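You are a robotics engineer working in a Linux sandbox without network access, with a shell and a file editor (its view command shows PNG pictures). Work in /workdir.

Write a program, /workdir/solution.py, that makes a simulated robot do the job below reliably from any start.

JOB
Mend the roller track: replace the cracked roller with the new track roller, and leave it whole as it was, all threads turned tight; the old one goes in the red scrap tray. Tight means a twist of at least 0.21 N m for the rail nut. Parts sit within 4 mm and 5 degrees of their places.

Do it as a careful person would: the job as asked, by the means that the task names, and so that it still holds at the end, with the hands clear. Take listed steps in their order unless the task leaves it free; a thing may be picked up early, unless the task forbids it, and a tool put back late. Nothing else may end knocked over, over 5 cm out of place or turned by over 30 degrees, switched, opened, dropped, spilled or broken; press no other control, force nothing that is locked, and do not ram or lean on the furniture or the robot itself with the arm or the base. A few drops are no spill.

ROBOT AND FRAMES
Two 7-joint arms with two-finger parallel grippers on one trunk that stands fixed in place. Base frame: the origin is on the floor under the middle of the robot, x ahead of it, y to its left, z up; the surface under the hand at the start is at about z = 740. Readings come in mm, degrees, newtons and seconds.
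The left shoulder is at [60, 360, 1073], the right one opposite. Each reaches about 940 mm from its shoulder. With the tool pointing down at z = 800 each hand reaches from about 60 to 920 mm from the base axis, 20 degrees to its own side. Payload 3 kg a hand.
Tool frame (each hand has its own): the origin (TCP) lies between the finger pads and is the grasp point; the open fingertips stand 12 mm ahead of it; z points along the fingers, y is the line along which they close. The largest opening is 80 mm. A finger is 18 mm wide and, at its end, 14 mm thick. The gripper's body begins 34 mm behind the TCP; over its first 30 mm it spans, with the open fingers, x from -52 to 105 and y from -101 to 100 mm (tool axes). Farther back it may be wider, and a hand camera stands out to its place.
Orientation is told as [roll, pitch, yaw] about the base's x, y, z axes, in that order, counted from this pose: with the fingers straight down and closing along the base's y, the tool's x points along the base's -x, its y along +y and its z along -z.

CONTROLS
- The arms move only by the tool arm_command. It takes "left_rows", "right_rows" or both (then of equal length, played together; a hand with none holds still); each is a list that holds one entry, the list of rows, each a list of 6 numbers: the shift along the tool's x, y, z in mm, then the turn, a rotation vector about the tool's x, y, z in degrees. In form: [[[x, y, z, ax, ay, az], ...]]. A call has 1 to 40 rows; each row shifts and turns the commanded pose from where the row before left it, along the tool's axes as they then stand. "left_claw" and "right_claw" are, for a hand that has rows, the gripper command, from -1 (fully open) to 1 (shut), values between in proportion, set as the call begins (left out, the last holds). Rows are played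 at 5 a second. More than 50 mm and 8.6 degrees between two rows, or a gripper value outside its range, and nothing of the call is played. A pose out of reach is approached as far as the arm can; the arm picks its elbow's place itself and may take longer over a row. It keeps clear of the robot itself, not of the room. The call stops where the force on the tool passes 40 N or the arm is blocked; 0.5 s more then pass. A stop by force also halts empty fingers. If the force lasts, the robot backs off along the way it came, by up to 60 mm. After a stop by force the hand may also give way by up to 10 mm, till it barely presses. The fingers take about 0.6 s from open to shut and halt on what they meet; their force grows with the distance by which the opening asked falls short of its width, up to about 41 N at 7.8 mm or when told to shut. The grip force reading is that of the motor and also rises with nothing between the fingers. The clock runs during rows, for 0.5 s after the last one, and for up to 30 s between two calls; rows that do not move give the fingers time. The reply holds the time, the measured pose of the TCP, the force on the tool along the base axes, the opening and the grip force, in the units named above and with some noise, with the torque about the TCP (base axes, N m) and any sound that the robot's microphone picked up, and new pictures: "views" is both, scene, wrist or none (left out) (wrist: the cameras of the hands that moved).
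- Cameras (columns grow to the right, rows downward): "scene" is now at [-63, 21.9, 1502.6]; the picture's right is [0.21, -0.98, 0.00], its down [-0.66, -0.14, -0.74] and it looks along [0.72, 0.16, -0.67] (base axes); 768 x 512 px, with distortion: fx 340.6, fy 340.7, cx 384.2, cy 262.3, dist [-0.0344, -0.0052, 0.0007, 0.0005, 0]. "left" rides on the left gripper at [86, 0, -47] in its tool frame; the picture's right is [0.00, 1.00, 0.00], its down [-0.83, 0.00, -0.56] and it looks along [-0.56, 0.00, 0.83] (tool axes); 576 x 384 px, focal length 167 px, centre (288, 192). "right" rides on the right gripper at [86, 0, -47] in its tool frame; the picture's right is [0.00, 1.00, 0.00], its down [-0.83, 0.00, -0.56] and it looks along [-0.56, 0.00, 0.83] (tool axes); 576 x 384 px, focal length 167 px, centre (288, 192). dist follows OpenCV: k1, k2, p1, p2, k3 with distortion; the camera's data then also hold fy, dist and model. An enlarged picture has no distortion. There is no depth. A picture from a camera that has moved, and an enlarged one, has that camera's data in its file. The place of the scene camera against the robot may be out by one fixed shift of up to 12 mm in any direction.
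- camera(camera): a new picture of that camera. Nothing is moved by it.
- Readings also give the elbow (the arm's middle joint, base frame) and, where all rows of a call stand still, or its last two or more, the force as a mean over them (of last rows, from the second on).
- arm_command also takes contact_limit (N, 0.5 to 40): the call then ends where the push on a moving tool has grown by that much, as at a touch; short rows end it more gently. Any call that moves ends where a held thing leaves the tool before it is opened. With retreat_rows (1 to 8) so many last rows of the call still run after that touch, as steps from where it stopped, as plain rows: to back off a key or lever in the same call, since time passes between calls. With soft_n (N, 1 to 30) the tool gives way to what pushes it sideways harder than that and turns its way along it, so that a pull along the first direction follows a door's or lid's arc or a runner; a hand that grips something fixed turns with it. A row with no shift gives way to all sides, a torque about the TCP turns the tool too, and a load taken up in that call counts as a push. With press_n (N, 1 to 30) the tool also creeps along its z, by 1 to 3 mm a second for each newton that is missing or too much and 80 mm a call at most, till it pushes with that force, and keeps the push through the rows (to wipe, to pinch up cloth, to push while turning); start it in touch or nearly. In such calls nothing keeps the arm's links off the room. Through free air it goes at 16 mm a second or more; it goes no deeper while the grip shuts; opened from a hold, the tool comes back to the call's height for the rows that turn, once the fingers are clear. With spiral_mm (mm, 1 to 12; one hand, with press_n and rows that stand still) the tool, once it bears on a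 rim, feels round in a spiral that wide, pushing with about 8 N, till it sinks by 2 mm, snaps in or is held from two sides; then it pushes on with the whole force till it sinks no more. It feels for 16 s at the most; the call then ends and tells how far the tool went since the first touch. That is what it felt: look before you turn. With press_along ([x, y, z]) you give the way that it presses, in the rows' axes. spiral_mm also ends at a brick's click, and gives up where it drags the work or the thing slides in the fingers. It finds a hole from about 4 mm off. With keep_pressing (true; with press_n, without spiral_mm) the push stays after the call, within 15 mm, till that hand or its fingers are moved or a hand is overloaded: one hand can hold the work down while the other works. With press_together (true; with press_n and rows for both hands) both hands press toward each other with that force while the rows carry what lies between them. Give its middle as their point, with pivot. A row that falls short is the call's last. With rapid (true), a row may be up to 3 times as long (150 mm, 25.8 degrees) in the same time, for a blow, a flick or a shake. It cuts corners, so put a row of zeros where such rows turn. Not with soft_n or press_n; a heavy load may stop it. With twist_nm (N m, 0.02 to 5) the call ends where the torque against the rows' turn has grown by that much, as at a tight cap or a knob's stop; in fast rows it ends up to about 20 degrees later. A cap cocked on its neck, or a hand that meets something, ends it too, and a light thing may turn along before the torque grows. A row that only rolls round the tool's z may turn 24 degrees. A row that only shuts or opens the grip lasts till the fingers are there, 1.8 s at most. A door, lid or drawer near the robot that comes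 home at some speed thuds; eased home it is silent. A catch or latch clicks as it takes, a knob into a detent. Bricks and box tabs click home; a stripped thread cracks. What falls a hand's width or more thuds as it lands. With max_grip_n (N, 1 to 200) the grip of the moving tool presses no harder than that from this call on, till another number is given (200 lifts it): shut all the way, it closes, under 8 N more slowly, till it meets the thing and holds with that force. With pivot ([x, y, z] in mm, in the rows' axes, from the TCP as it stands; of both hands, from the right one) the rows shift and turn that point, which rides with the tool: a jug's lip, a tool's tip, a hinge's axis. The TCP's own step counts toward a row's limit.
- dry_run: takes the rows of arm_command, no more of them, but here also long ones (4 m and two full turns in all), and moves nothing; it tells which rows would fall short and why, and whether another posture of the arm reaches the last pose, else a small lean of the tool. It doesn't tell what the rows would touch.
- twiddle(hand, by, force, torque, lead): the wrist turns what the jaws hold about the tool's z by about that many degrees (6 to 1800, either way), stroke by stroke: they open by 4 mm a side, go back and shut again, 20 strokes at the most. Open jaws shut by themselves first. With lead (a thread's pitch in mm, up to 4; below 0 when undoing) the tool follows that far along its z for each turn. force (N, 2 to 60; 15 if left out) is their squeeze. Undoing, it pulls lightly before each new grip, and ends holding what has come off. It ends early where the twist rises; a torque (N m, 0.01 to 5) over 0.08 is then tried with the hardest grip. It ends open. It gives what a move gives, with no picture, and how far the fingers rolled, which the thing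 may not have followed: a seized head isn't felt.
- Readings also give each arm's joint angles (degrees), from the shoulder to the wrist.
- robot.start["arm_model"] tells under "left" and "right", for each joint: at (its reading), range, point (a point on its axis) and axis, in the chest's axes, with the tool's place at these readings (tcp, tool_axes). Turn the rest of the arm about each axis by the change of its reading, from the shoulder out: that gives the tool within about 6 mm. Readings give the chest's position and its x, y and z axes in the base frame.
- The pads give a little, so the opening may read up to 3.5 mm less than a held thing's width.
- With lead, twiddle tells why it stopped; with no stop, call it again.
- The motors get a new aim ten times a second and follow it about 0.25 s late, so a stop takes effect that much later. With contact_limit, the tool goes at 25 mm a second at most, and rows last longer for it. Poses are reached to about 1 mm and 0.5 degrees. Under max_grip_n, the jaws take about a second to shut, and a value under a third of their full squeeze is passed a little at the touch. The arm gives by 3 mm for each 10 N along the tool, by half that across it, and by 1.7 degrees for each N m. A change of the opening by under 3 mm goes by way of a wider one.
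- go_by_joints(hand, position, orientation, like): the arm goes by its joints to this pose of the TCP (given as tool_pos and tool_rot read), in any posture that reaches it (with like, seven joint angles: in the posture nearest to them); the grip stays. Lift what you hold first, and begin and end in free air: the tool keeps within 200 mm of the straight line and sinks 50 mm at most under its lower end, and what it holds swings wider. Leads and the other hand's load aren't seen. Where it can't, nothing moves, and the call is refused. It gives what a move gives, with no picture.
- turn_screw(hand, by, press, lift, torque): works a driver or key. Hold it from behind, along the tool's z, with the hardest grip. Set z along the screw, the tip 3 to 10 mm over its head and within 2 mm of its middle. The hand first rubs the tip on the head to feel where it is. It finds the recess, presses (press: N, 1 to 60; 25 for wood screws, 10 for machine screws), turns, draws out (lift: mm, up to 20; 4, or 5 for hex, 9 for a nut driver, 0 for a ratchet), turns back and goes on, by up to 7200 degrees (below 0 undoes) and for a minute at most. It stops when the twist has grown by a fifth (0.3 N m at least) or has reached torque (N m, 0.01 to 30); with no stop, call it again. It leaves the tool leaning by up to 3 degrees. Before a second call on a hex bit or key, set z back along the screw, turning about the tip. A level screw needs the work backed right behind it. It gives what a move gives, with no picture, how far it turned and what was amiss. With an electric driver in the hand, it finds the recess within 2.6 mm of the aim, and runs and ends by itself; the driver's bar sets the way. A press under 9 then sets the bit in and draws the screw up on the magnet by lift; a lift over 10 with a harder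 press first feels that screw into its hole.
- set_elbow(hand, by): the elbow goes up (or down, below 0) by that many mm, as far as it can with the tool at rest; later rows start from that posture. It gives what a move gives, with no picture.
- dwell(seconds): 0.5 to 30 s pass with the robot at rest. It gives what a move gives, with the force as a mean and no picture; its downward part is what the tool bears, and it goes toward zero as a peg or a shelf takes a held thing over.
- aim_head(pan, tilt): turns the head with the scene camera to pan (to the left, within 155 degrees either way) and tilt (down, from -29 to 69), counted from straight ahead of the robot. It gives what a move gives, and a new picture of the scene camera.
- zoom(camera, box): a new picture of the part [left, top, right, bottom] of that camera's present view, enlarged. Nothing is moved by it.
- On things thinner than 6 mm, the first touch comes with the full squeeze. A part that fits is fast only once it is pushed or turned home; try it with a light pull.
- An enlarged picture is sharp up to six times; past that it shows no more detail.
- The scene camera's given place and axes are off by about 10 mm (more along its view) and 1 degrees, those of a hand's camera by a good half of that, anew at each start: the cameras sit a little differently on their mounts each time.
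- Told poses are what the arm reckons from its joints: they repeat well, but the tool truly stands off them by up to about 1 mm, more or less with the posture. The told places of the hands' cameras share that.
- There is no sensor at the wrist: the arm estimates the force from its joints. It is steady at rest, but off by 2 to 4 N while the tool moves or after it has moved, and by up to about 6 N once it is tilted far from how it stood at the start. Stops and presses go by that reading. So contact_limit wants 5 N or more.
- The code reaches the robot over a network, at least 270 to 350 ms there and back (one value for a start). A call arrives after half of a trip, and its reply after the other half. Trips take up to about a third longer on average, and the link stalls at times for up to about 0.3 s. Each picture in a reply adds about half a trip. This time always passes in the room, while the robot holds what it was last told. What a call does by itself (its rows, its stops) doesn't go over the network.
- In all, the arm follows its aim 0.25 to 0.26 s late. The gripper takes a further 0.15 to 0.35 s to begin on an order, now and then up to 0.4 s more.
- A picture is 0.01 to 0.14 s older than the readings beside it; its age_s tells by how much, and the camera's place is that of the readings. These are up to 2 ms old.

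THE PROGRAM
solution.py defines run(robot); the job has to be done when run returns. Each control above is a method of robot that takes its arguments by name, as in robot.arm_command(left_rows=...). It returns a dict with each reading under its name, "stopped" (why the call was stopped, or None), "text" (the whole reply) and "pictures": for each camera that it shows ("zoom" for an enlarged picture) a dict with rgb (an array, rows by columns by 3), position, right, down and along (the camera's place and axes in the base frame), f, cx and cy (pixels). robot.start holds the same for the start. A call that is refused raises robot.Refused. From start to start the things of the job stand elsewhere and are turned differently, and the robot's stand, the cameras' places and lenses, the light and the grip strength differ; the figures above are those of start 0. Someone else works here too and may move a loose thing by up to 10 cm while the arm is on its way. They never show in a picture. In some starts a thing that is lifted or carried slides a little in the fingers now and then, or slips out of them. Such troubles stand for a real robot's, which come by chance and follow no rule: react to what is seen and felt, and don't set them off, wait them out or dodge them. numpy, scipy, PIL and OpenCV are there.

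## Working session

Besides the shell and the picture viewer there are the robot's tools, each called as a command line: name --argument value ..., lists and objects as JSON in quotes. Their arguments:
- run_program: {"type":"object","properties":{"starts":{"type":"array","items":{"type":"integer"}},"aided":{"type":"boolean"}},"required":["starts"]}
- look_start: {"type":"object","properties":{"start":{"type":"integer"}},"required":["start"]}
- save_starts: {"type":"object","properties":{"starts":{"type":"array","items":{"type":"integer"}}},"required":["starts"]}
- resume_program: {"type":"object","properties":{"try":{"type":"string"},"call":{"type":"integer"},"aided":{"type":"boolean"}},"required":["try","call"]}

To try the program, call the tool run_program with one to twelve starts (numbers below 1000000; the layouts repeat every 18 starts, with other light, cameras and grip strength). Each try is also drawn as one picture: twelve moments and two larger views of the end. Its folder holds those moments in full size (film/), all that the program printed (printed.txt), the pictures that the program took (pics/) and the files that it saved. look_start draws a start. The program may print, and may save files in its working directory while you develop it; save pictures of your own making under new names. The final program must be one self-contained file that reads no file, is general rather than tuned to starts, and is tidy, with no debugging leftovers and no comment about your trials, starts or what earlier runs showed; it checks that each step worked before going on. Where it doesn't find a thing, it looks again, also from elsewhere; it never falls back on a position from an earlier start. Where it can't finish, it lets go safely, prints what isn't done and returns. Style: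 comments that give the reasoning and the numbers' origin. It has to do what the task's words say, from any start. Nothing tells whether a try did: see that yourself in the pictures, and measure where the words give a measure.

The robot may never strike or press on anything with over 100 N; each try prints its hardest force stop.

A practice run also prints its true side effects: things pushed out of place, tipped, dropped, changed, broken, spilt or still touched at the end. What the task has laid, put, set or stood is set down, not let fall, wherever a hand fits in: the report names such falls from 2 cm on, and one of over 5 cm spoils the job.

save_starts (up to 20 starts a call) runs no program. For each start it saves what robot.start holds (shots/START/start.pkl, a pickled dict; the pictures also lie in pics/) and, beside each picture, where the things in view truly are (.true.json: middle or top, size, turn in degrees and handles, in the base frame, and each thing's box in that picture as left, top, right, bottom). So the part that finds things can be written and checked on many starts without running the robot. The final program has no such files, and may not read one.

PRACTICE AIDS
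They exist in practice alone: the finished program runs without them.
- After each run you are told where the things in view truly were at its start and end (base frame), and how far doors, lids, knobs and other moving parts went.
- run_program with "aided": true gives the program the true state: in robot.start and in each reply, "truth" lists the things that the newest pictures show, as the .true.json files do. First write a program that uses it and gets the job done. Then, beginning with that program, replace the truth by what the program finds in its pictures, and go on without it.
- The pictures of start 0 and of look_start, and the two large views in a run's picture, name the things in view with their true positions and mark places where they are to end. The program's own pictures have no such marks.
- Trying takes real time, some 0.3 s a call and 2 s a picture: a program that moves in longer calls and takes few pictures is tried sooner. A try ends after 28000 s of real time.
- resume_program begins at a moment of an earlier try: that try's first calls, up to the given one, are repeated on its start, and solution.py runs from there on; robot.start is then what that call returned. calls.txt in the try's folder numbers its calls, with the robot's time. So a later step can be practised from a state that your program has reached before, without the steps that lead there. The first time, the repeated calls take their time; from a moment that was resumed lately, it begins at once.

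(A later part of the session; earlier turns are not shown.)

```bash
cd /workdir && cat src/70_handling.py
```

```text
# --------------------------------------------------------------------------------------------
# Handling: finding, gripping, carrying and setting down any of the parts.
# --------------------------------------------------------------------------------------------

class Handler:
    def __init__(self, robot):
        self.rig, self.bench = Rig(robot), Bench()

    def route(self, arm, goal, opening):
        """Poses that lead over all that is in the way to goal, or to just above what stands there.

        A load goes straight up first, and gets more clearance, as it may slide in the fingers."""
        points, clearance = gripper_points(opening), 10
        if arm.load:
            points, clearance = np.r_[points, apply(arm.held, arm.load.points)], 22
        relief, start, routes = self.bench.relief(arm.load, 12), arm.aim, []
        # The hand turns with its fingers down, lest the wrist flip over. Close to something tall or
        # at the end of its reach, it can't do so on its way, but has to pick a place for that.
        turn = [start, levelled(start), levelled(goal), goal]
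        inward = pose(*(0.35 * (start[:2, 3] + goal[:2, 3]) + 0.3 * arm.shoulder))
        for corners in (turn[1:3], *[[placed(T, at) for T in turn] for at in (start, goal, inward)]):
            path = [at_height(start, 0)]
            for corner in (*corners, goal):
                path += arm.way(path[-1], at_height(corner, 0), 15)[1:]
            floor = np.array([clearance - self.bench.headroom(relief, T, points) for T in path])
            shortfall = max(arm.shortfall(at_height(T, floor.max())) for T in path)
            routes.append((floor.max() + len(path) + 20 * shortfall, path, floor))
        _, path, floor = min(routes, key=lambda route: route[0])
        heights = ndimage.maximum_filter1d(floor, 3)
        ahead, behind = np.maximum.accumulate(heights[::-1])[::-1], np.maximum.accumulate(heights)
        slope = np.linspace(start[2, 3], max(floor[-1], goal[2, 3]), len(path))
        heights = np.maximum(ahead if arm.load else np.minimum(ahead, behind), slope)
        return [at_height(T, z) for T, z in zip(path + [goal], [*heights, slope[-1]])]

    def travel(self, arm, goal, opening=None):
        goals = self.route(arm, goal, max(arm.width(), opening or 0))
        if arm.move(*goals, step=20 if arm.load else 40, opening=opening):
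            raise Setback(f"the {arm.name} arm was stopped on its way")

    def make_way(self, arm):
        if abs(difference(arm.aim, arm.aside)).max() > 5:
            self.travel(arm, arm.aside)

    def candidates(self, part, views, near, radius):
        """The few poses at which whole views seem to show the part, best first. It takes more
        than one view to tell the height of a part that lies on or against other things."""
        bench, starts, with_depth = self.bench, [], len(views) > 1
        relief = bench.relief(part, 0)

        def is_borne(T):
            return bench.table[bench.cells(T[:3, 3])] and bench.headroom(relief, T, part.points) < 20

        propped = grid(range(0, 101, 10), range(-18, 19, 9)) if with_depth else [(0, 0)]
        for lie in part.lies():
            lies = [placed(pose(pitch=pitch) @ lie, raised(lie, z)) for z, pitch in propped]
            starts += islice(filter(is_borne, guesses(views, part.shape, lies, near, radius)), 10)
        if with_depth and part.home is not None:
            starts.append(part.home)
        if with_depth and part.is_roller:       # grey on grey; between two others it lies 33 mm above them
            valleys = np.convolve(ROLLER_X, (0.5, 0.5), "valid")
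            starts += [bench.track @ pose(x, 0, ROLLER_Z + 33, yaw=-90) for x in valleys]
        found = [match(part.shape, views, T, part.attitudes(T)[1] if with_depth else 1.4 * part.leeway(T))
                 for T in starts]
        return [T for T, support in sorted(found, key=lambda fitted: -fitted[1])[:4] if support > 0.3]

    @staticmethod
    def accept(part, fits):
        """Take the best of some fits as the part's pose, if it is good enough and above the table."""
        fits = [(T, support) for T, support in fits if T[2, 3] > TABLE_Z + part.half.min() - 8]
        T, support = max(fits, key=lambda fitted: fitted[1], default=(None, 0.0))
        if support > part.proof:
            part.seen_at(T)
        return support > part.proof

    def confirm(self, part, camera, *poses):
        """Look closely for the part at each of the poses."""
        fits = []
        for T in poses:
            view = camera.look(part.corners(T, 2 * part.half[1]), self.bench.screens(part))
            fits.append(match(part.shape, [view], T, part.leeway(T)))
        return self.accept(part, fits)

    def overlook(self, part):
        """Where on the whole table the scene camera seems to show the part."""
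        view = self.rig.scene.look(screens=self.bench.screens(part))
        return self.candidates(part, [view], self.bench.track[:2, 3], 650)

    def circle(self, part, arm, T, points=None):
        """Views of a place from three sides."""
        views = []
        for winding in sorted((-150, -45, 60), reverse=bool(arm.winding(arm.aim) > -45)):
            station = arm.within_reach(arm.wound(at_height(T, TABLE_Z + 230), winding) @ pose(-50))
            self.travel(arm, arm.wound(station, winding))
            views.append(arm.camera.look(points, self.bench.screens(part)))
        return views

    def leads(self, part, arm):
        """Where a missing part may be: by where it was, as seen from the head, and all over the table."""
        if part.pose is not None:
            yield from self.candidates(part, self.circle(part, arm, part.pose), part.pose[:2, 3], 220)
            self.make_way(arm)
            yield from self.overlook(part)
        for x, y in ((450, 500), (700, 450), (700, 100), (450, 150), (500, -150)):
            near = (x, arm.side * y)
            yield from self.candidates(part, self.circle(part, arm, pose(*near)), near, 260)

    def search(self, part, arm):
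        """Find a part that isn't where it was, however it lies now."""
        print(f"Looking for the {part.name}.")
        before = part.pose
        for lead in self.leads(part, arm):
            views = self.circle(part, arm, lead, part.corners(lead, 30))
            starts, freedom = part.attitudes(lead)
            if self.accept(part, [match(part.shape, views, T, freedom) for T in starts]):
                # A rail looks alike both ways round and both ways up. It is taken to have turned
                # as little as can be, and to have fallen over toward its top.
                if part.shape is RAIL and part.pose[:3, 0] @ before[:3, 0] < 0:
                    part.pose = part.pose @ pose(yaw=180)
                if part.is_fallen_rail() and part.pose[:2, 2] @ difference(before, part.pose)[:2] < 0:
                    part.pose = part.pose @ pose(roll=180)
                if part.shape is NUT and collar_on_top(views, part.pose):
                    part.seen_at(part.pose @ pose(z=NUT_COLLAR, roll=180))
                return
        raise Failure(f"the {part.name} is nowhere to be seen")

    def locate(self, part, arm):
        """Find a part with the scene camera while the arms are aside, or else with this arm's camera."""
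        if not self.confirm(part, self.rig.scene, *self.overlook(part)):
            self.search(part, arm)
            self.make_way(arm)

    def nearest_arm(self, part, arm):
        """The given arm, unless the part is beyond its reach and nearer to the other one."""
        if arm.stretch(part.pose) < REACH + 15:
            return arm
        return min(self.rig.arms, key=lambda either: either.stretch(part.pose))

    def inspect(self, part, arm):
        """Bring the hand's camera over the part and measure where it lies now."""
        for _ in range(5):
            if part.lost:
                self.search(part, arm)
            if self.nearest_arm(part, arm) is not arm:
                return
            before, (grasp, _) = part.pose, self.bench.grasp(part, arm)
            if arm.shortfall(grasp) > 15:
                raise Failure(f"the {part.name} lies out of reach")
            self.travel(arm, raised(grasp, 60), part.opening())
            part.lost = not self.confirm(part, arm.camera, before)
            if not part.lost and np.linalg.norm(part.pose[:3, 3] - before[:3, 3]) < 10:
                return
        raise Setback(f"the {part.name} doesn't stay where it is seen")

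    def reach_round(self, part, arm, grasp):
        """Bring the open fingers down round a part. The maps err on the safe side, so even where
        they leave no room, this is tried by feel before the part is moved."""
        self.travel(arm, raised(grasp, 45), part.opening())
        if arm.move(grasp, step=4, contact_limit=TOUCH + 2) and arm.pose()[2, 3] > grasp[2, 3] + 3:
            self.bench.barred.append(grasp)
            if self.bench.grasp(part, arm)[1] > 4 and not part.is_home(THREAD_LENGTH + 3):
                self.draw_out(part, arm)
            raise Setback(f"the fingers met something on their way to the {part.name}")

    def draw_out(self, part, arm):
        """Draw a part away from what it lies against, with the fingertips."""
        self.bench.barred.clear()
        shift, touch = self.bench.way_out(part, arm)
        self.travel(arm, raised(touch, 30))
        arm.play([STILL], 0)
        arm.lower(raised(touch, -10))
        pressing = raised(arm.aim, -2)      # the arm's give turns 2 mm into 7 N
        arm.move(pressing, pose(*1.2 * shift) @ pressing, step=2, contact_limit=2 * TOUCH)
        arm.move(raised(arm.aim, 45), step=12)
        part.pose, part.lost = pose(*shift) @ part.pose, True

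    def pick(self, part, arm):
        """Close the fingers on a part, wherever it is now. If it is too far, the other hand brings it."""
        self.inspect(part, arm)
        if (other := self.nearest_arm(part, arm)) is not arm:
            self.make_way(arm)
            self.pick(part, other)
            self.pass_on(other)
            self.inspect(part, arm)
        self.reach_round(part, arm, self.bench.grasp(part, arm)[0])
        arm.grip(part, part.width())

    def fetch(self, part, arm):
        """Get a part into the fingers the right way up, by as many new grips as it takes."""
        for other in self.rig.arms:
            if other is not arm:
                self.pass_on(other)
        for _ in range(5):
            if not arm.load:
                self.pick(part, arm)
            if arm.holds_squarely():
                return
            if part.is_fallen_rail() and abs(arm.held[0, 3] - HANDS_APART / 2) < 20:
                self.stand_up(part)
            else:
                self.park(arm)
        raise Setback(f"the {part.name} can't be gripped squarely")

    def stand_up(self, rail):
        """Stand up a rail that the left hand holds on its side. A hand can't roll by a quarter
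        turn near the table, so both meet in the air, each leaning 45 degrees to its own side."""
        left, right = self.rig.arms
        meeting = pose(430, 0, TABLE_Z + 260)
        self.present(left, meeting @ pose(roll=90))
        left.move(meeting @ pose(roll=45) @ inverse(left.held))
        self.check_hold(left)
        grasp = rail.pose @ pose(HANDS_APART - left.held[0, 3], 0, rail.grip_height, yaw=180)
        self.travel(right, grasp @ pose(z=150), RAIL_WIDTH + 2 * PLAY)
        if right.move(grasp, step=5, contact_limit=2 * TOUCH):
            right.move(grasp @ pose(z=150))
            raise Setback(f"the right hand met something on its way to the {rail.name}")
        try:
            right.grip(rail, RAIL_WIDTH)
            left.let_go()
        finally:
            free = right if left.load else left
            free.move(free.aim @ pose(z=150), step=15)
        self.make_way(left)
        self.pass_on(right)

    def check_hold(self, arm):
        """Measure how the load sits in the fingers."""
        part = arm.load
        arm.command("dwell", seconds=0.5)
        # A roller's ends are out of sight of the hand that holds it.
        cameras = [arm.camera, self.rig.scene] if part.is_roller else [arm.camera]
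        views = [camera.look(part.corners(part.pose, 30), self.bench.screens(part)) for camera in cameras]
        T, support = match(part.shape, views, part.pose, part.hold_leeway(arm.pose()))
        if support > 0.3:
            arm.note_hold(part, T)

    def present(self, arm, goal):
        """Carry the load to above goal; returns the hand's pose that puts it at goal."""
        part, start = arm.load, arm.aim
        top = self.route(arm, goal @ inverse(arm.held), arm.width())[0]
        if top[2, 3] > start[2, 3] + 1 and arm.move(top, step=4, contact_limit=2 * TOUCH):
            arm.lower(start)
            self.release(arm)
            raise Setback(f"the {part.name} sticks")
        self.check_hold(arm)
        self.travel(arm, goal @ inverse(arm.held))
        self.check_hold(arm)
        seat = goal @ inverse(arm.held)
        arm.move(at_height(seat, arm.aim[2, 3]), step=8)
        return seat

    @staticmethod
    def release(arm):
        arm.let_go()
        arm.move(raised(arm.aim, 45), step=12)

    def set_down(self, arm, seat):
        """Lower the load and let go, if it comes to rest with the hand at seat."""
        if arm.lower(seat) > 5 and arm.lower(seat) > 5:
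            return False
        self.release(arm)
        return True

    def park(self, arm, *others):
        """Lay the load on the table, where the other arms given can reach it too."""
        part = arm.load
        part.spot = self.bench.free_spot(part, [arm, *others], arm.held)
        if not self.set_down(arm, self.present(arm, part.spot)):
            self.bench.stamp(self.bench.ground, part.corners(part.spot))
            raise Setback(f"something is in the way of the {part.name}")
        part.lost = part.shape is NUT and part.tilt() > 10       # it has yet to settle on a face

    def pass_on(self, arm):
        """Leave the table, and the load if there is one, to the other arm."""
        if arm.load:
            self.park(arm, *self.rig.arms)
        self.make_way(arm)
```

```bash
cd /workdir && cat src/80_job.py
```

```text
# --------------------------------------------------------------------------------------------
# The job.
# --------------------------------------------------------------------------------------------

class Job(Handler):
    def __init__(self, robot):
        super().__init__(robot)
        self.rails = [Part(f"{side} rail", RAIL) for side in ("left", "right")]
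        self.nuts = [Part(f"{side} nut", NUT) for side in ("left", "right")]
        self.cracked, self.new = Part("cracked roller", CRACKED_ROLLER), Part("new roller", ROLLER)
        self.tray = Part("scrap tray", TRAY)

    def survey(self):
        """Find the track, correct the cameras on it, find the rest and choose where to lay things."""
        rig, bench = self.rig, self.bench
        for arm in rig.arms:
            arm.move(at_height(arm.aim, arm.aside[2, 3]), arm.aside, opening=80)
        rough = self.sight_track()
        close_up = rig.scene.look(apply(rough, grid((-190, 190), (-170, 170), (0, 110))))
        bench.track = track = self.gauge_track(rough)
        self.correct(rig.scene, close_up, track, (10, 1.0))
        rig.right.move(rig.right.wound(track @ pose(-130, -130, 250), 0))
        self.correct(rig.right.camera, rig.right.camera.look(), track, (5, 0.6))
        rig.right.move(rig.right.aside)

        tints = roller_colours(close_up, track) * rig.scene.gains
        worn = brown(100 * tints)
        if (worn > 0.5).sum() != 1:
            raise Setback("no single roller stands out as the cracked one")
        places = roller_places(track)
        self.new.home = slot = places.pop(worn.argmax())
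        sound = [Part("roller", ROLLER) for _ in places]
        bench.parts = [*self.rails, *self.nuts, self.cracked, *sound]
        for part, home in zip(bench.parts, [*[track @ place for _, place in TRACK], slot, *places]):
            part.pose = part.home = home
        whole = rig.scene.look()
        bench.chart(whole)
        for part, arm in ((self.new, rig.left), (self.tray, rig.right)):
            self.locate(part, arm)
            bench.parts.append(part)
        bench.chart(whole)
        self.cracked.spot = bench.free_spot(self.cracked, rig.arms)
        for part in self.rails + self.nuts:
            part.spot = bench.free_spot(part, [rig.left])

    def sight_track(self):
        """The track's rough pose, anywhere before the robot; the head turns if it doesn't show."""
        for pan in (None, 0, 40, -40):
            if pan is not None:
                self.rig.scene.take_place(self.rig.call("aim_head", pan=pan, tilt=45))
            track, support = find_track(self.rig.scene.look(), pose(600, 0, TABLE_Z), 550)
            if support > 0.5:
                return pose(*track[:2, 3], TABLE_Z, yaw=wrap(heading(track), 180))
        raise Failure("the track is nowhere to be seen")

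    def gauge_track(self, track):
        """Measure the track with the left hand's camera. Views from opposite sides tell the
        camera's own error from the track's place; two from afar come first, then close ones."""
        arm, sightings = self.rig.left, []
        for stations in (((0, 240, 45), (0, 240, -135)),
                         ((STUD_Y, 150, -135), (STUD_Y, 150, 45), (-STUD_Y, 150, 80), (-STUD_Y, 150, -100))):
            for y, z, winding in stations:
                arm.move(arm.wound(track @ pose(0, y, z), winding))
                view = arm.camera.look()
                seen, support = (fit(TRACK, [view], track, leeway(4, 4, 4, 0.5, 0.5, 1)) if y else
                                 find_track(view, track, 100))
                if support < 0.4:
                    raise Setback("the left hand's camera doesn't make out the track")
                sightings.append((view, seen))
            arm.camera.mount, poses = calibrate(sightings, TRACK, track, (5, 0.6), leeway(20, 20, yaw=3))
            left_rail, right_rail, left_nut, right_nut = poses
            dx, dy = left_nut[:2, 3] - right_nut[:2, 3]
            yaws = heading(left_rail), heading(right_rail), np.degrees(np.arctan2(-dx, dy))
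            track = pose(*(left_nut[:2, 3] + right_nut[:2, 3]) / 2, TABLE_Z, yaw=np.mean(yaws))
        arm.camera.gains /= np.median(roller_colours(sightings[0][0], track), 0)
        arm.move(raised(arm.aim, 100), arm.aside)
        return track

    @staticmethod
    def correct(camera, view, track, mount_error):
        """Correct a camera's place by the measured track, and its colours by the grey rollers."""
        seen, support = find_track(view, track, 100)
        if support < 0.5:
            raise Setback(f"the {camera.name} camera doesn't make out the track")
        camera.mount, _ = calibrate([(view, seen)], TRACK, track, mount_error, leeway())
        camera.gains /= np.median(roller_colours(view, track), 0)

    def take_off_nut(self, nut):
        arm = self.rig.left
        if not arm.load:
            self.inspect(nut, arm)
            if nut.is_home(THREAD_LENGTH + 3):
                self.unscrew(nut)
            else:
                self.pick(nut, arm)
        self.park(arm)

    def straddle(self, nut, winding):
        """Set the open fingers round a nut on its stud, with the wrist's axis along the stud."""
        arm = self.rig.left
        grasp = arm.wound(at_height(nut.home, max(nut.pose[2, 3], nut.home[2, 3]) + nut.grip_height), winding)
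        self.reach_round(nut, arm, grasp)

    def unscrew(self, nut):
        """Turn a nut off its thread, till it follows a light pull."""
        arm = self.rig.left
        self.straddle(nut, WRIST_LOW + 35)
        to_go = 360 * (nut.home[2, 3] + THREAD_LENGTH + 0.5 - nut.pose[2, 3]) / THREAD_PITCH
        for _ in range(14):
            to_go -= arm.stroke(-1, 0, THREAD_PITCH * (to_go > 0), max_grip_n=HARDEST)[0]
            if abs(arm.width() - nut.width()) > 4:
                arm.play([STILL], nut.opening())
                raise Setback(f"the fingers have lost the {nut.name}")
            if to_go < 0:
                on_stud, arm.span = arm.aim, arm.width()
                arm.note_hold(nut, raised(arm.pose(), -nut.grip_height))
                if not arm.move(raised(on_stud, 6), step=1.5, contact_limit=TOUCH):
                    return
                arm.let_go()
                arm.move(on_stud)
            arm.stroke(1, nut.opening())
        raise Setback(f"the {nut.name} doesn't come off")

    def take_off(self, part):
        """Lift a rail or the cracked roller out of the track and lay it on the table."""
        arm = self.rig.left
        self.pass_on(self.rig.right)
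        if not arm.load:
            self.pick(part, arm)
        if part.is_roller:
            self.pass_on(arm)
        else:
            self.park(arm)

    def is_scrapped(self, roller):
        """Whether the roller was last seen within the tray's walls, down on its floor."""
        ends = apply(roller.pose, [(-TUBE_LENGTH / 2, 0, 0), (TUBE_LENGTH / 2, 0, 0)])
        return (abs(apply(inverse(self.tray.pose), ends)) < self.tray.half).all()

    def scrap(self, roller):
        """Lay the cracked roller in the tray with the right hand."""
        arm, tray = self.rig.right, self.tray
        if roller.lost:
            self.search(roller, arm)
        if arm.load or not self.is_scrapped(roller):
            self.fetch(roller, arm)
            before = tray.pose
            bed = before @ pose(z=TRAY_FLOOR + ROLLER_RADIUS - TRAY_HEIGHT / 2)
            seat = self.present(arm, min((bed, bed @ pose(yaw=180)), key=arm.strain))
            if not self.confirm(tray, self.rig.scene, before):
                self.park(arm)
                self.make_way(arm)
                self.locate(tray, arm)
            if not arm.load or abs(difference(before, tray.pose)).max() > 10:
                raise Setback("the scrap tray isn't where it was")
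            if not self.set_down(arm, seat):
                raise Setback("the cracked roller doesn't go into the tray")
            self.inspect(roller, arm)
            if not self.is_scrapped(roller):
                raise Setback("the cracked roller isn't in the tray")
        self.make_way(arm)

    def put_back(self, part):
        """Fit the new roller or a rail, and see that it sits."""
        arm = self.rig.left
        self.fetch(part, arm)
        seat = self.present(arm, part.home)
        if not arm.holds_squarely():
            raise Setback(f"the {part.name} has slid in the fingers")
        proud = arm.lower(seat)
        for _ in range(5):
            if proud < 2:
                break
            if part.is_roller:
                arm.play([STILL] * 3, press_n=7, spiral_mm=6)
            elif proud > DOWEL_TOP - FRAME_HEIGHT + 10:     # on the stud's tip, or on the step to its shank
                arm.play([STILL] * 3, press_n=8, spiral_mm=4 if proud > SHANK_TOP - FRAME_HEIGHT + 8 else 2)
            else:                                           # on the dowels: swing about the stud
                arm.play([[0, 0, 0, 0, 0, turn] for turn in [0.4] * 7 + [-0.4] * 14 + [0.4] * 7], press_n=6,
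                         pivot=[-float(arm.held[0, 3]), 0.0, 0.0])
            proud = arm.pose()[2, 3] - seat[2, 3]
        self.check_hold(arm)
        if not part.is_home():
            raise Setback(f"the {part.name} doesn't go home")
        self.release(arm)
        part.spot = None
        self.inspect(part, arm)
        if not part.is_home():
            raise Setback(f"the {part.name} doesn't sit")

    def screw_on(self, nut):
        """Run a nut down its thread with a light grip, and tighten it."""
        arm = self.rig.left
        if nut.lost:
            self.search(nut, arm)
        if arm.load or not nut.is_home(THREAD_LENGTH + 3):
            self.set_on_stud(nut)
        self.straddle(nut, WRIST_HIGH - 35)
        lowest = nut.home[2, 3] + nut.grip_height
        for _ in range(14):
            _, stopped = arm.stroke(1, 0, THREAD_PITCH, lowest, max_grip_n=18, twist_nm=0.2)
            arm.stroke(-1, nut.opening())
            if (stopped or arm.aim[2, 3] < lowest + 0.3) and self.tighten(nut):
                break
        else:
            nut.lost = True
            raise Setback(f"the {nut.name} doesn't get tight")
        arm.move(raised(arm.aim, 30))
        nut.pose = nut.home
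        self.inspect(nut, arm)
        if not nut.is_home(THREAD_LENGTH / 2):
            self.unscrew(nut)
            raise Setback(f"the {nut.name} jammed short of the rail")

    def tighten(self, nut):
        """Turn a nut on with a firm grip; returns whether the twist showed it to be tight.

        At 35 N the fingers slip over the lobes at 0.3 to 0.5 N m, which spares the thread. The
        twist sags between lobes, so its peaks count, less what the same steps read in free air
        and less the peaks of the noise. The weaker of two rounds has to be enough."""
        arm, twist = self.rig.left, np.inf
        idle = arm.twists(6).mean()
        arm.play([STILL] * 4, 0, max_grip_n=35)
        for _ in range(2):
            if twist > TIGHT:
                twist = min(twist, np.sort(arm.twists(10))[-3:].mean() - idle - TWIST_NOISE)
        arm.play([STILL], nut.opening())
        if twist > TIGHT:
            print(f"The {nut.name} holds against {twist:.2f} N m.")
        return twist > TIGHT

    def set_on_stud(self, nut):
        arm = self.rig.left
        self.fetch(nut, arm)
        seat = self.present(arm, arm.wound(raised(nut.home, THREAD_LENGTH), 45))
        if not arm.holds_squarely():
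            raise Setback(f"the {nut.name} has slid in the fingers")
        if arm.lower(seat) > 3:
            arm.play([STILL] * 3, press_n=6, spiral_mm=3)
        self.check_hold(arm)
        if not nut.is_home(THREAD_LENGTH + 3):
            raise Setback(f"the {nut.name} doesn't go on its stud")
        self.release(arm)
        nut.spot = None
        self.inspect(nut, arm)
        if not nut.is_home(THREAD_LENGTH + 3):
            raise Setback(f"the {nut.name} doesn't stay on its stud")

    def steps(self):
        """The steps in the leaflet's order: what each is called, what does it and to which part."""
        return [("find the parts", lambda _: self.survey(), None),
                *[(f"take off the {nut.name}", self.take_off_nut, nut) for nut in self.nuts],
                *[(f"take off the {part.name}", self.take_off, part) for part in (*self.rails, self.cracked)],
                ("lay the cracked roller in the tray", self.scrap, self.cracked),
                *[(f"fit the {part.name}", self.put_back, part) for part in (self.new, *self.rails)],
                *[(f"screw the {nut.name} tight", self.screw_on, nut) for nut in self.nuts]]

    @staticmethod
    def attempt(step, part):
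        """Each step goes on from wherever its part is, so after a setback it is just begun again."""
        for _ in range(8):
            try:
                return step(part)
            except Setback as setback:
                print(f"Setback: {setback}.")
        raise Failure("there were too many setbacks")

    def work(self):
        steps = self.steps()
        for done, (name, step, part) in enumerate(steps):
            print(f"Next: {name}.")
            try:
                self.attempt(step, part)
            except Failure as failure:
                print(f"Giving up, as {failure}.")
                print(f"Not done: {', '.join(name for name, _, _ in steps[done:])}.")
                return
        print("The track is mended.")

    def withdraw(self):
        """Lay down what the hands still hold, if need be just where it is, and take them clear."""
        for arm in self.rig.arms:
            with suppress(Setback, Failure):
                if arm.load:
                    self.park(arm)
            with suppress(Setback):
                if arm.load:
                    arm.lower(at_height(arm.aim, TABLE_Z))
                    self.release(arm)
            with suppress(Setback):
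                arm.play([STILL], arm.width() + PLAY)
                self.make_way(arm)


def run(robot):
    job = Job(robot)
    try:
        job.work()
    finally:
        job.withdraw()
```

```bash
cd /workdir && cat src/30_vision.py src/40_search.py
```

```text
# --------------------------------------------------------------------------------------------
# Seeing: the outline of a part's model is fitted to the colour edges in one or more pictures.
# --------------------------------------------------------------------------------------------

def hue_saturation_value(rgb):
    hsv = cv2.cvtColor(np.float32(rgb).reshape(-1, 1, 3), cv2.COLOR_RGB2HSV).reshape(rgb.shape)
    return hsv[..., 0], hsv[..., 1], hsv[..., 2]


# Each gives 0..1. The limits lie midway to the nearest other colour on the bench, and are
# soft, since brightness and colour cast differ between cameras.
def orange(rgb):
    hue, saturation, value = hue_saturation_value(rgb)
    return ramp(hue, 5, 10) * ramp(hue, 38, 30) * ramp(saturation, 0.55, 0.72) * ramp(value, 35, 60)


def red(rgb):
    hue, saturation, value = hue_saturation_value(rgb)
    return ramp(abs(wrap(hue + 4)), 18, 12) * ramp(saturation, 0.35, 0.55) * ramp(value, 20, 35)


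def blue(rgb):
    hue, saturation, value = hue_saturation_value(rgb)
    return ramp(hue, 203, 213) * ramp(hue, 275, 255) * ramp(saturation, 0.25, 0.42) * ramp(value, 18, 30)


def green(rgb):
    hue, saturation, _ = hue_saturation_value(rgb)
    return ramp(hue, 70, 100) * ramp(hue, 216, 208) * ramp(saturation, 0.07, 0.16)


def table_top(rgb):
    hue, saturation, _ = hue_saturation_value(rgb)
    return ramp(hue, 135, 155) * ramp(hue, 212, 202) * ramp(saturation, 0.08, 0.14)


def brown(rgb):
    hue, saturation, _ = hue_saturation_value(rgb)
    return ramp(hue, 10, 20) * ramp(hue, 75, 55) * ramp(saturation, 0.14, 0.22) * ramp(saturation, 0.72, 0.55)


def grey(rgb):
    _, saturation, value = hue_saturation_value(rgb)
    return ramp(saturation, 0.22, 0.14) * (1 - 0.7 * green(rgb)) * ramp(value, 25, 45)


def circle(radius, corners):
    angles = np.arange(corners) * 2 * np.pi / corners
    return np.c_[radius * np.cos(angles), radius * np.sin(angles)]


def rounded_rectangle(length, width, radius):
    outline = []
    for quarter, (sx, sy) in enumerate([(1, 1), (-1, 1), (-1, -1), (1, -1)]):
        angles = np.radians(90 * quarter + np.linspace(0, 90, 4))
        outline += list(zip(sx * (length / 2 - radius) + radius * np.cos(angles),
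                            sy * (width / 2 - radius) + radius * np.sin(angles)))
    return np.array(outline)


class Prism:
    """An outline drawn out along z, kept as sample points on the edges between its faces.

    A camera sees an edge as part of the outline where just one of its two faces is turned
    toward it. Bores and uncoloured ends border on a face that never counts as seen."""

    def __init__(self, outline, bottom, top, spacing, colour, bores=(), ends=True, taper=0, frame=np.eye(4)):
        self.colour, self.ends = colour, ends
        count = len(outline)
        lid, base, unseen = count, count + 1, count + 2
        low = np.c_[outline - taper * np.sign(outline), np.full(count, bottom)]
        high = np.c_[outline, np.full(count, top)]
        normals = np.r_[np.cross(np.roll(low, -1, 0) - low, high - low), [UP * ends, -UP * ends, 0 * UP]]
        anchors = np.r_[low, [high[0], low[0], low[0]]]
        edges = []
        for i in range(count):
            j = (i + 1) % count
            edges += [(high[i], high[j], lid, i), (low[i], low[j], i, base), (low[j], high[j], i, j)]
        for x, z, radius in bores:
            ring = np.c_[circle(radius, 20) + (x, 0), np.full(20, z)]
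            faces = (unseen, lid) if z == top else (base, unseen)
            edges += [(a, b, *faces) for a, b in zip(ring, np.roll(ring, -1, 0))]
        samples = []
        for a, b, left, right in edges:
            pieces = int(np.ceil(np.linalg.norm(b - a) / spacing))
            samples += [(a + (b - a) * (k + 0.5) / pieces, (b - a) / pieces, left, right)
                        for k in range(pieces)]
        points, tangents, self.left, self.right = map(np.array, zip(*samples))
        self.points, self.anchors = apply(frame, points), apply(frame, anchors)
        self.tangents, self.normals = tangents @ frame[:3, :3].T, normals @ frame[:3, :3].T
        self.half = abs(self.points).max(0)
        self.dark_beyond = np.maximum(self.left, self.right) >= (unseen if ends else lid)

    def outline(self, eye):
        """Points, tangents (part on their left) and dark-beyond flags as seen from eye."""
        facing = np.einsum("ij,ij->i", eye - self.anchors, self.normals) > 0
        sense = facing[self.left].astype(int) - facing[self.right]
        shown = sense != 0
        return self.points[shown], self.tangents[shown] * sense[shown, None], self.dark_beyond[shown]


NUT = Prism(circle(NUT_RADIUS - 0.7 * abs(np.sin(np.arange(48) * np.pi / 4)), 48),
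            NUT_COLLAR - NUT_HEIGHT / 2, NUT_HEIGHT / 2, 1.3, blue, bores=[(0, NUT_HEIGHT / 2, 6.3)])
RAIL = Prism(rounded_rectangle(RAIL_LENGTH, RAIL_WIDTH, 4), -RAIL_HEIGHT / 2, RAIL_HEIGHT / 2, 3, orange,
             bores=[(x, z, radius) for x, radius in ((-DOWEL_X, 3.5), (0, 4.5), (DOWEL_X, 3.5))
                    for z in (-RAIL_HEIGHT / 2, RAIL_HEIGHT / 2)])
ROLLER, CRACKED_ROLLER = [Prism(circle(ROLLER_RADIUS, 48), -TUBE_LENGTH / 2, TUBE_LENGTH / 2, 4, colour,
                                ends=False, frame=pose(pitch=90)) for colour in (grey, brown)]
TRAY = Prism(rounded_rectangle(TRAY_LENGTH, TRAY_WIDTH, 10), -TRAY_HEIGHT / 2, TRAY_HEIGHT / 2, 5, red,
             taper=2)
TRACK = [(shape, pose(y=y, z=FRAME_HEIGHT + z))
         for shape, z in ((RAIL, RAIL_HEIGHT / 2), (NUT, RAIL_HEIGHT + NUT_HEIGHT / 2))
         for y in (STUD_Y, -STUD_Y)]


class View:
    """An undistorted picture and where it was taken from."""

    def __init__(self, picture, mount, gains=1.0, screens=()):
        self.rgb = cv2.GaussianBlur(np.float32(picture["rgb"] * gains), (0, 0), 0.6)
        self.told = np.eye(4)
        axes = np.c_[picture["right"], picture["down"], picture["along"]]
        self.told[:3, :3] = Rotation.from_matrix(axes).as_matrix()
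        self.told[:3, 3] = picture["position"]
        self.f = picture["f"]
        self.centre = np.array([picture["cx"], picture["cy"]]) - 0.5
        self.size = np.array(self.rgb.shape[1::-1])
        self.screens = screens          # (pose, boxes) of all that may block the sight
        self.remount(mount)

    def remount(self, mount):
        """mount: where the camera truly sits, in the frame of its told place."""
        self.pose = self.told @ mount
        self.eye = self.pose[:3, 3]

    def project(self, points):
        local = (np.asarray(points) - self.eye) @ self.pose[:3, :3]
        return self.centre + self.f * local[..., :2] / np.maximum(local[..., 2:], 1e-3)

    def on_plane(self, pixels, z):
        pixels = np.atleast_2d(pixels)
        rays = np.c_[(pixels - self.centre) / self.f, np.ones(len(pixels))] @ self.pose[:3, :3].T
        return self.eye + rays * (z - self.eye[2]) / np.minimum(rays[:, 2:], -1e-3)

    def shows(self, points):
        """Whether the points lie in the picture and not behind a screen."""
        pixels = self.project(points)
        shown = ((pixels > 3) & (pixels < self.size - 4)).all(-1)
        shown &= np.linalg.norm(points - self.eye, axis=-1) > 36        # nothing nearer is pictured
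        for frame, boxes in self.screens:
            eye = apply(inverse(frame), self.eye)
            rays = apply(inverse(frame), points) - eye + 1e-9
            for low, high in boxes:
                if not ((low - 12 < eye) & (eye < high + 12)).all():    # not the camera's own housing
                    a, b = (low - eye) / rays, (high - eye) / rays
                    enter, leave = np.minimum(a, b).max(-1), np.maximum(a, b).min(-1)
                    shown &= ~((enter < leave) & (enter < 1) & (leave > 0))
        return shown

    def sample(self, pixels, image=None):
        """The picture (or an image of its size) at an n x m array of pixels."""
        pixels = np.float32(np.clip(pixels, -1, self.size))
        return cv2.remap(self.rgb if image is None else image, pixels, None, cv2.INTER_LINEAR,
                         borderMode=cv2.BORDER_REPLICATE)

    def colours(self, shape, T):
        """The colours along the core of a shape at T, as far as it is in sight."""
        core = apply(T, shape.half * grid(np.linspace(-0.7, 0.7, 15), (-0.5, 0, 0.5), [0.3]))
        return self.sample(self.project(core)[None])[0, self.shows(core)]


class Scan:
    """The edge strength along short lines across the expected outline of a shape."""

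    STEP = 0.5          # px between samples on a line
    FLANK = 5           # samples to either side at which the two colours of an edge are read

    def __init__(self, view, shape, T, reach):
        local, tangents, dark_beyond = shape.outline(apply(inverse(T), view.eye))
        shown = view.shows(apply(T, local))
        self.view, self.local, self.points = view, local[shown], apply(T, local[shown])
        self.pixels = view.project(self.points)
        along = (view.project(apply(T, self.local + 0.01 * tangents[shown])) - self.pixels) / 0.01
        length = np.linalg.norm(along, axis=1) + 1e-9
        self.normals = np.c_[-along[:, 1], along[:, 0]] / length[:, None]
        self.weights = np.minimum(length / 2, 2.0)      # samples close together in the picture tell the same
        self.crosswise = abs(tangents[shown, 0]) < 0.9 * np.linalg.norm(tangents[shown], axis=1)
        half = int(reach / self.STEP)
        self.offsets = np.arange(-half, half + 1) * self.STEP
        self.strength = np.zeros((len(self.points), len(self.offsets)))
        if len(self.points):
            self.strength = self.measure(shape, half, dark_beyond[shown, None])

    def measure(self, shape, half, dark_beyond):
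        flank = self.FLANK
        line = np.arange(-half - flank, half + flank + 1) * self.STEP
        colours = self.view.sample(self.pixels[:, None] + line[:, None] * self.normals[:, None])
        inner, outer = colours[:, :-2 * flank], colours[:, 2 * flank:]
        slope = np.linalg.norm(colours[:, 2:] - colours[:, :-2], axis=2)[:, flank - 1:1 - flank]
        darker = ramp(outer.max(2) / (inner.max(2) + 1), 0.95, 0.75)
        # A glossy flank mirrors its surroundings, so a strong edge counts even where the colour fades.
        fitting = 0.4 + 0.6 * shape.colour(inner)
        if shape.ends:
            fitting *= np.maximum((1 - shape.colour(outer)) * np.where(dark_beyond, shape.colour(inner), 1),
                                  dark_beyond * darker)
        else:
            fitting *= (1 - 0.6 * green(inner)) * (1 - orange(inner))
            fitting *= np.where(dark_beyond, 0.3 + 0.7 * darker, 1)
        self.slope = slope
        return slope * fitting

    def jacobian(self, origin):
        """How far each line's edge moves (px) for each unit of a nudge about origin."""
        steps = [np.broadcast_to(axis, self.points.shape) for axis in np.eye(3)]
        steps += [np.radians(np.cross(axis, self.points - origin)) for axis in np.eye(3)]
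        return np.stack([((self.view.project(self.points + 0.01 * step) - self.pixels) * self.normals).sum(1)
                         for step in steps], 1) / 0.01

    def edges(self):
        """The offset of the strongest edge on each line, and its weight (0 if there is none)."""
        rows = np.arange(len(self.points))
        if not len(rows):
            return np.zeros(0), np.zeros(0)
        slope = self.slope
        crest = (slope[:, 1:-1] >= slope[:, :-2]) & (slope[:, 1:-1] > slope[:, 2:])
        strength = self.strength[:, 1:-1] * crest
        best = strength.argmax(1)
        before, peak, after = [slope[rows, best + k] for k in range(3)]
        shift = np.clip(0.5 * (after - before) / np.maximum(2 * peak - before - after, 1e-6), -1, 1)
        return self.offsets[best + 1] + shift * self.STEP, self.weights * ramp(strength[rows, best], 3, 8)


def scan_all(parts, views, T, reach):
    return [Scan(view, shape, T @ place, reach) for view in views for shape, place in parts]


def fit(parts, views, start, freedom):
    """Fit a rigid group of (shape, place in the group) to the views.

    The columns of freedom are the nudges by which the start may be off. Returns the pose and
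    the share of its outline that lies on an edge."""
    T, total = start, np.zeros(freedom.shape[1])
    random = np.random.default_rng(0)

    def slopes(scans):
        return np.concatenate([scan.jacobian(T[:3, 3]) for scan in scans]) @ freedom

    # First the outline is moved as a whole, so that single stray edges can't mislead it.
    for share in (1.0, 0.35):
        J = slopes(scan_all(parts, views, T, 1))
        if len(J) < 12:
            return start, 0.0
        reach = np.clip(2 * share * np.percentile(np.linalg.norm(J, axis=1), 80), 4, 70)
        scans = scan_all(parts, views, T, reach)
        merit = np.concatenate([scan.weights[:, None] * scan.strength ** 2 / (scan.strength ** 2 + 100)
                                for scan in scans])
        best, spread = np.zeros(len(total)), share
        for blur in np.geomspace(max(reach / 8, 1.0), 1.0, 7):
            smooth = ndimage.gaussian_filter1d(merit, blur / Scan.STEP, axis=1, mode="constant")
            smooth[:, [0, -1]] = 0
            trials = np.r_[[best], best + spread * random.standard_normal((300, len(best)))]
            columns = np.clip(np.rint(trials @ J.T / Scan.STEP).astype(int) + merit.shape[1] // 2,
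                              0, merit.shape[1] - 1)
            score = smooth[np.arange(len(J)), columns].sum(1)
            best = trials[np.argmax(score * (1 - 0.01 * ((total + trials) ** 2).sum(1)))]
            spread *= 0.6
        T, total = nudged(T, freedom @ best), total + best

    # Then least squares on the nearest edges, with less and less say for the outliers.
    for reach, tolerance in ((5, 2.0), (4, 1.2), (3, 0.8), (2.5, 0.6)):
        scans = scan_all(parts, views, T, reach)
        offsets, weights = map(np.concatenate, zip(*[scan.edges() for scan in scans]))
        J, step = slopes(scans), np.zeros(len(total))
        for _ in range(4):
            say = weights / (1 + ((offsets - J @ step) / tolerance) ** 2)
            step = np.linalg.solve((J.T * say) @ J + np.eye(len(step)), (J.T * say) @ offsets - total)
        T, total = nudged(T, freedom @ step), total + step
    found = weights * (abs(offsets - J @ step) < 1.2)
    expected = np.concatenate([scan.weights for scan in scans])
    crosswise = np.concatenate([scan.crosswise for scan in scans])
    # Only the few edges that run across a bar tell its place along itself, so they get half the say.
    return T, np.mean([found[these].sum() / max(expected[these].sum(), 12) for these in (crosswise, ...)])


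def leeway(x=0, y=0, z=0, roll=0, pitch=0, yaw=0, axes=np.eye(4)):
    """A freedom for fit: so many mm and degrees along and about the axes of a pose."""
    sizes = np.array([x, y, z, roll, pitch, yaw], float)
    return (np.kron(np.eye(2), axes[:3, :3]) * sizes)[:, sizes > 0]


def calibrate(sightings, parts, track, mount_error, part_freedom):
    """Find how a camera truly sits on its mount, from views of the track.

    sightings: (view, pose of the track as fitted in that view alone). Every part may move by
    part_freedom from its place on the track. Returns the mount and the parts' poses."""
    count = part_freedom.shape[1]
    mount_scale = np.repeat(mount_error, 3)

    def unpack(x):
        steps = x[6:].reshape(len(parts), count)
        return (nudged(np.eye(4), x[:6] * mount_scale),
                [nudged(track @ place, part_freedom @ step) for (_, place), step in zip(parts, steps)])

    def residuals(x, matches):
        mount, poses = unpack(x)
        for view, _ in sightings:
            view.remount(mount)
        return np.concatenate([0.3 * x] + [
            np.sqrt(weights) * (((scan.view.project(apply(poses[i], scan.local)) - scan.pixels)
                                 * scan.normals).sum(1) - offsets) for i, scan, offsets, weights in matches])

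    x = np.zeros(6 + count * len(parts))
    expected = [[seen @ place for _, place in parts] for _, seen in sightings]
    for loss in ("soft_l1", "cauchy", "cauchy"):
        scans = [(i, Scan(view, shape, poses[i], 3)) for (view, _), poses in zip(sightings, expected)
                 for i, (shape, _) in enumerate(parts)]
        matches = [(i, scan, *scan.edges()) for i, scan in scans]
        x = least_squares(residuals, x, args=(matches,), loss=loss, f_scale=0.6, max_nfev=40).x
        residuals(x, matches)
        expected = [unpack(x)[1]] * len(sightings)
    return unpack(x)


# --------------------------------------------------------------------------------------------
# Finding: patches of a part's colour give the rough poses from which its outline is fitted.
# --------------------------------------------------------------------------------------------

def colour_map(view, shape, z):
    """How far each pixel has the shape's colour; 0.3, for undecided, where height z is hidden."""
    pixels = grid(np.arange(1, view.size[1], 3), np.arange(1, view.size[0], 3))[:, ::-1]
    in_sight = np.uint8(view.shows(view.on_plane(pixels, z))).reshape((view.size[1] + 1) // 3, -1)
    in_sight = cv2.erode(cv2.resize(in_sight, view.size.tolist()), np.ones((3, 3)))
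    return np.float32(np.where(in_sight, shape.colour(cv2.GaussianBlur(view.rgb, (0, 0), 1)), 0.3))


def coverage(view, patch, shape, centres, axes):
    """For the shape at each centre: the colour within it, less that beside it and past its ends."""
    across = np.cross(axes[:, 0], view.eye - centres)
    across /= np.linalg.norm(across, axis=1, keepdims=True)
    breadth = abs(across @ axes @ shape.anchors.T).max(1, keepdims=True)

    def colour(along, aside):
        points = [centres + a * axes[:, 0] + sign * aside * across for a, sign in grid(along, (-1, 1))]
        return view.sample(view.project(np.stack(points, 1)), patch).mean(1)

    stations, end = shape.half[0] * np.linspace(-0.85, 0.85, 7), shape.half[0] + shape.half[2]
    within, beside = colour(stations, 0.6 * breadth), colour(stations[::2], breadth + 6)
    return within - 0.7 * beside - 0.3 * colour((-end, end), 0)


def guesses(views, shape, lies, near, radius):
    """The poses within radius of near at which the shape covers a patch of its colour, best first.

    Each of lies is a pose of the shape but for its place on the table and its heading. Places
    are tried 6 mm apart and headings 9 mm apart at the shape's ends, well within a fit's reach."""
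    patches = [(view, colour_map(view, shape, max(lie[2, 3] for lie in lies))) for view in views]
    span = np.arange(-radius, radius + 1, 6.0)
    yaws = np.arange(-90, 90, np.degrees(9 / shape.half[0]))
    rated = np.zeros((0, 6))        # score, centre, heading, lie
    for index, lie in enumerate(lies):
        centres = grid(near[0] + span, near[1] + span, [lie[2, 3]]).reshape(len(span), -1, 3)
        coloured = np.mean([view.sample(view.project(centres), patch) for view, patch in patches], 0) > 0.5
        centres = centres[coloured][::coloured.sum() * len(lies) // 30000 + 1]
        if len(centres):
            scores = np.mean([[coverage(view, patch, shape, centres, (pose(yaw=yaw) @ lie)[:3, :3])
                               for yaw in yaws] for view, patch in patches], 0)
            best = np.c_[scores.max(0), centres, yaws[scores.argmax(0)], np.full(len(centres), index)]
            rated = np.r_[rated, best]
    while len(rated := rated[rated[:, 0] > 0.2]):
        _, x, y, _, yaw, index = rated[rated[:, 0].argmax()]
        T = pose(x, y, yaw=yaw) @ lies[int(index)]
        yield T
        rated[(abs(apply(inverse(T), rated[:, 1:4])) < shape.half + 6).all(1), 0] = 0


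def match(shape, views, start, freedom):
    """Fit one shape. A poor fit may have caught a wrong edge, and is begun again a little aside,
    most often along the shape. Its support counts only as far as its colour fills the outline."""
    T, support = start, 0.0
    asides = [size * freedom[:, axis] for size, axis in grid((1, -1, 2, -2, 3, -3), (0, 1, 2))
              if axis == 0 or abs(size) == 3]
    for step in (np.zeros(6), *asides):
        if support < 0.8:
            found = fit([(shape, np.eye(4))], views, nudged(start, step), freedom)
            T, support = found if found[1] > support + 0.03 else (T, support)
    colours = np.concatenate([view.colours(shape, T) for view in views])
    return T, support * ramp(shape.colour(colours).mean(), 0.2, 0.5) if len(colours) > 8 else 0.0


def collar_on_top(views, T):
    """Whether a nut fitted at T is really the other way up; its blue knob is alike both ways.

    Brass, which is more red than blue, fills the collar's rim where there is one, and a third
    of that ring on the other face."""
    vote = 0.0
    for view in views:
        face = np.sign(apply(inverse(T), view.eye)[2] - NUT_COLLAR / 2)
        rim = np.c_[circle(6.5, 16), np.full(16, (NUT_COLLAR + face * (NUT_HEIGHT + NUT_COLLAR)) / 2)]
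        colours = view.sample(view.project(apply(T, rim))[None])[0]
        vote += face * ((colours[:, 0] > colours[:, 2]).mean() - 0.6)
    return vote > 0


def find_track(view, expected, radius):
    """The pose of the whole track as this view shows it, and the support for it."""
    near, rail_places = expected[:2, 3], [place for shape, place in TRACK if shape is RAIL]
    rails = guesses([view], RAIL, [pose(z=TABLE_Z + rail_places[0][2, 3])], near, radius + STUD_Y)
    starts = [expected] + [rail @ inverse(place) for rail in islice(rails, 3) for place in rail_places]
    # The leeway covers a camera that is not yet corrected: 20 mm and 1 degree.
    fits = [fit(TRACK, [view], start, leeway(12, 12, 12, 0.7, 0.7, 2))
            for start in starts if abs(start[:2, 3] - near).max() < radius]
    return max(fits, key=lambda found: found[1])


def roller_places(track):
    return [track @ pose(x=x, z=ROLLER_Z, yaw=-90) for x in ROLLER_X]


def roller_colours(view, track):
    """The colour of each of the track's rollers, scaled to a mean of 1."""
    colours = np.array([np.median(view.colours(ROLLER, place), 0) for place in roller_places(track)])
    return colours / colours.mean(1, keepdims=True)
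```

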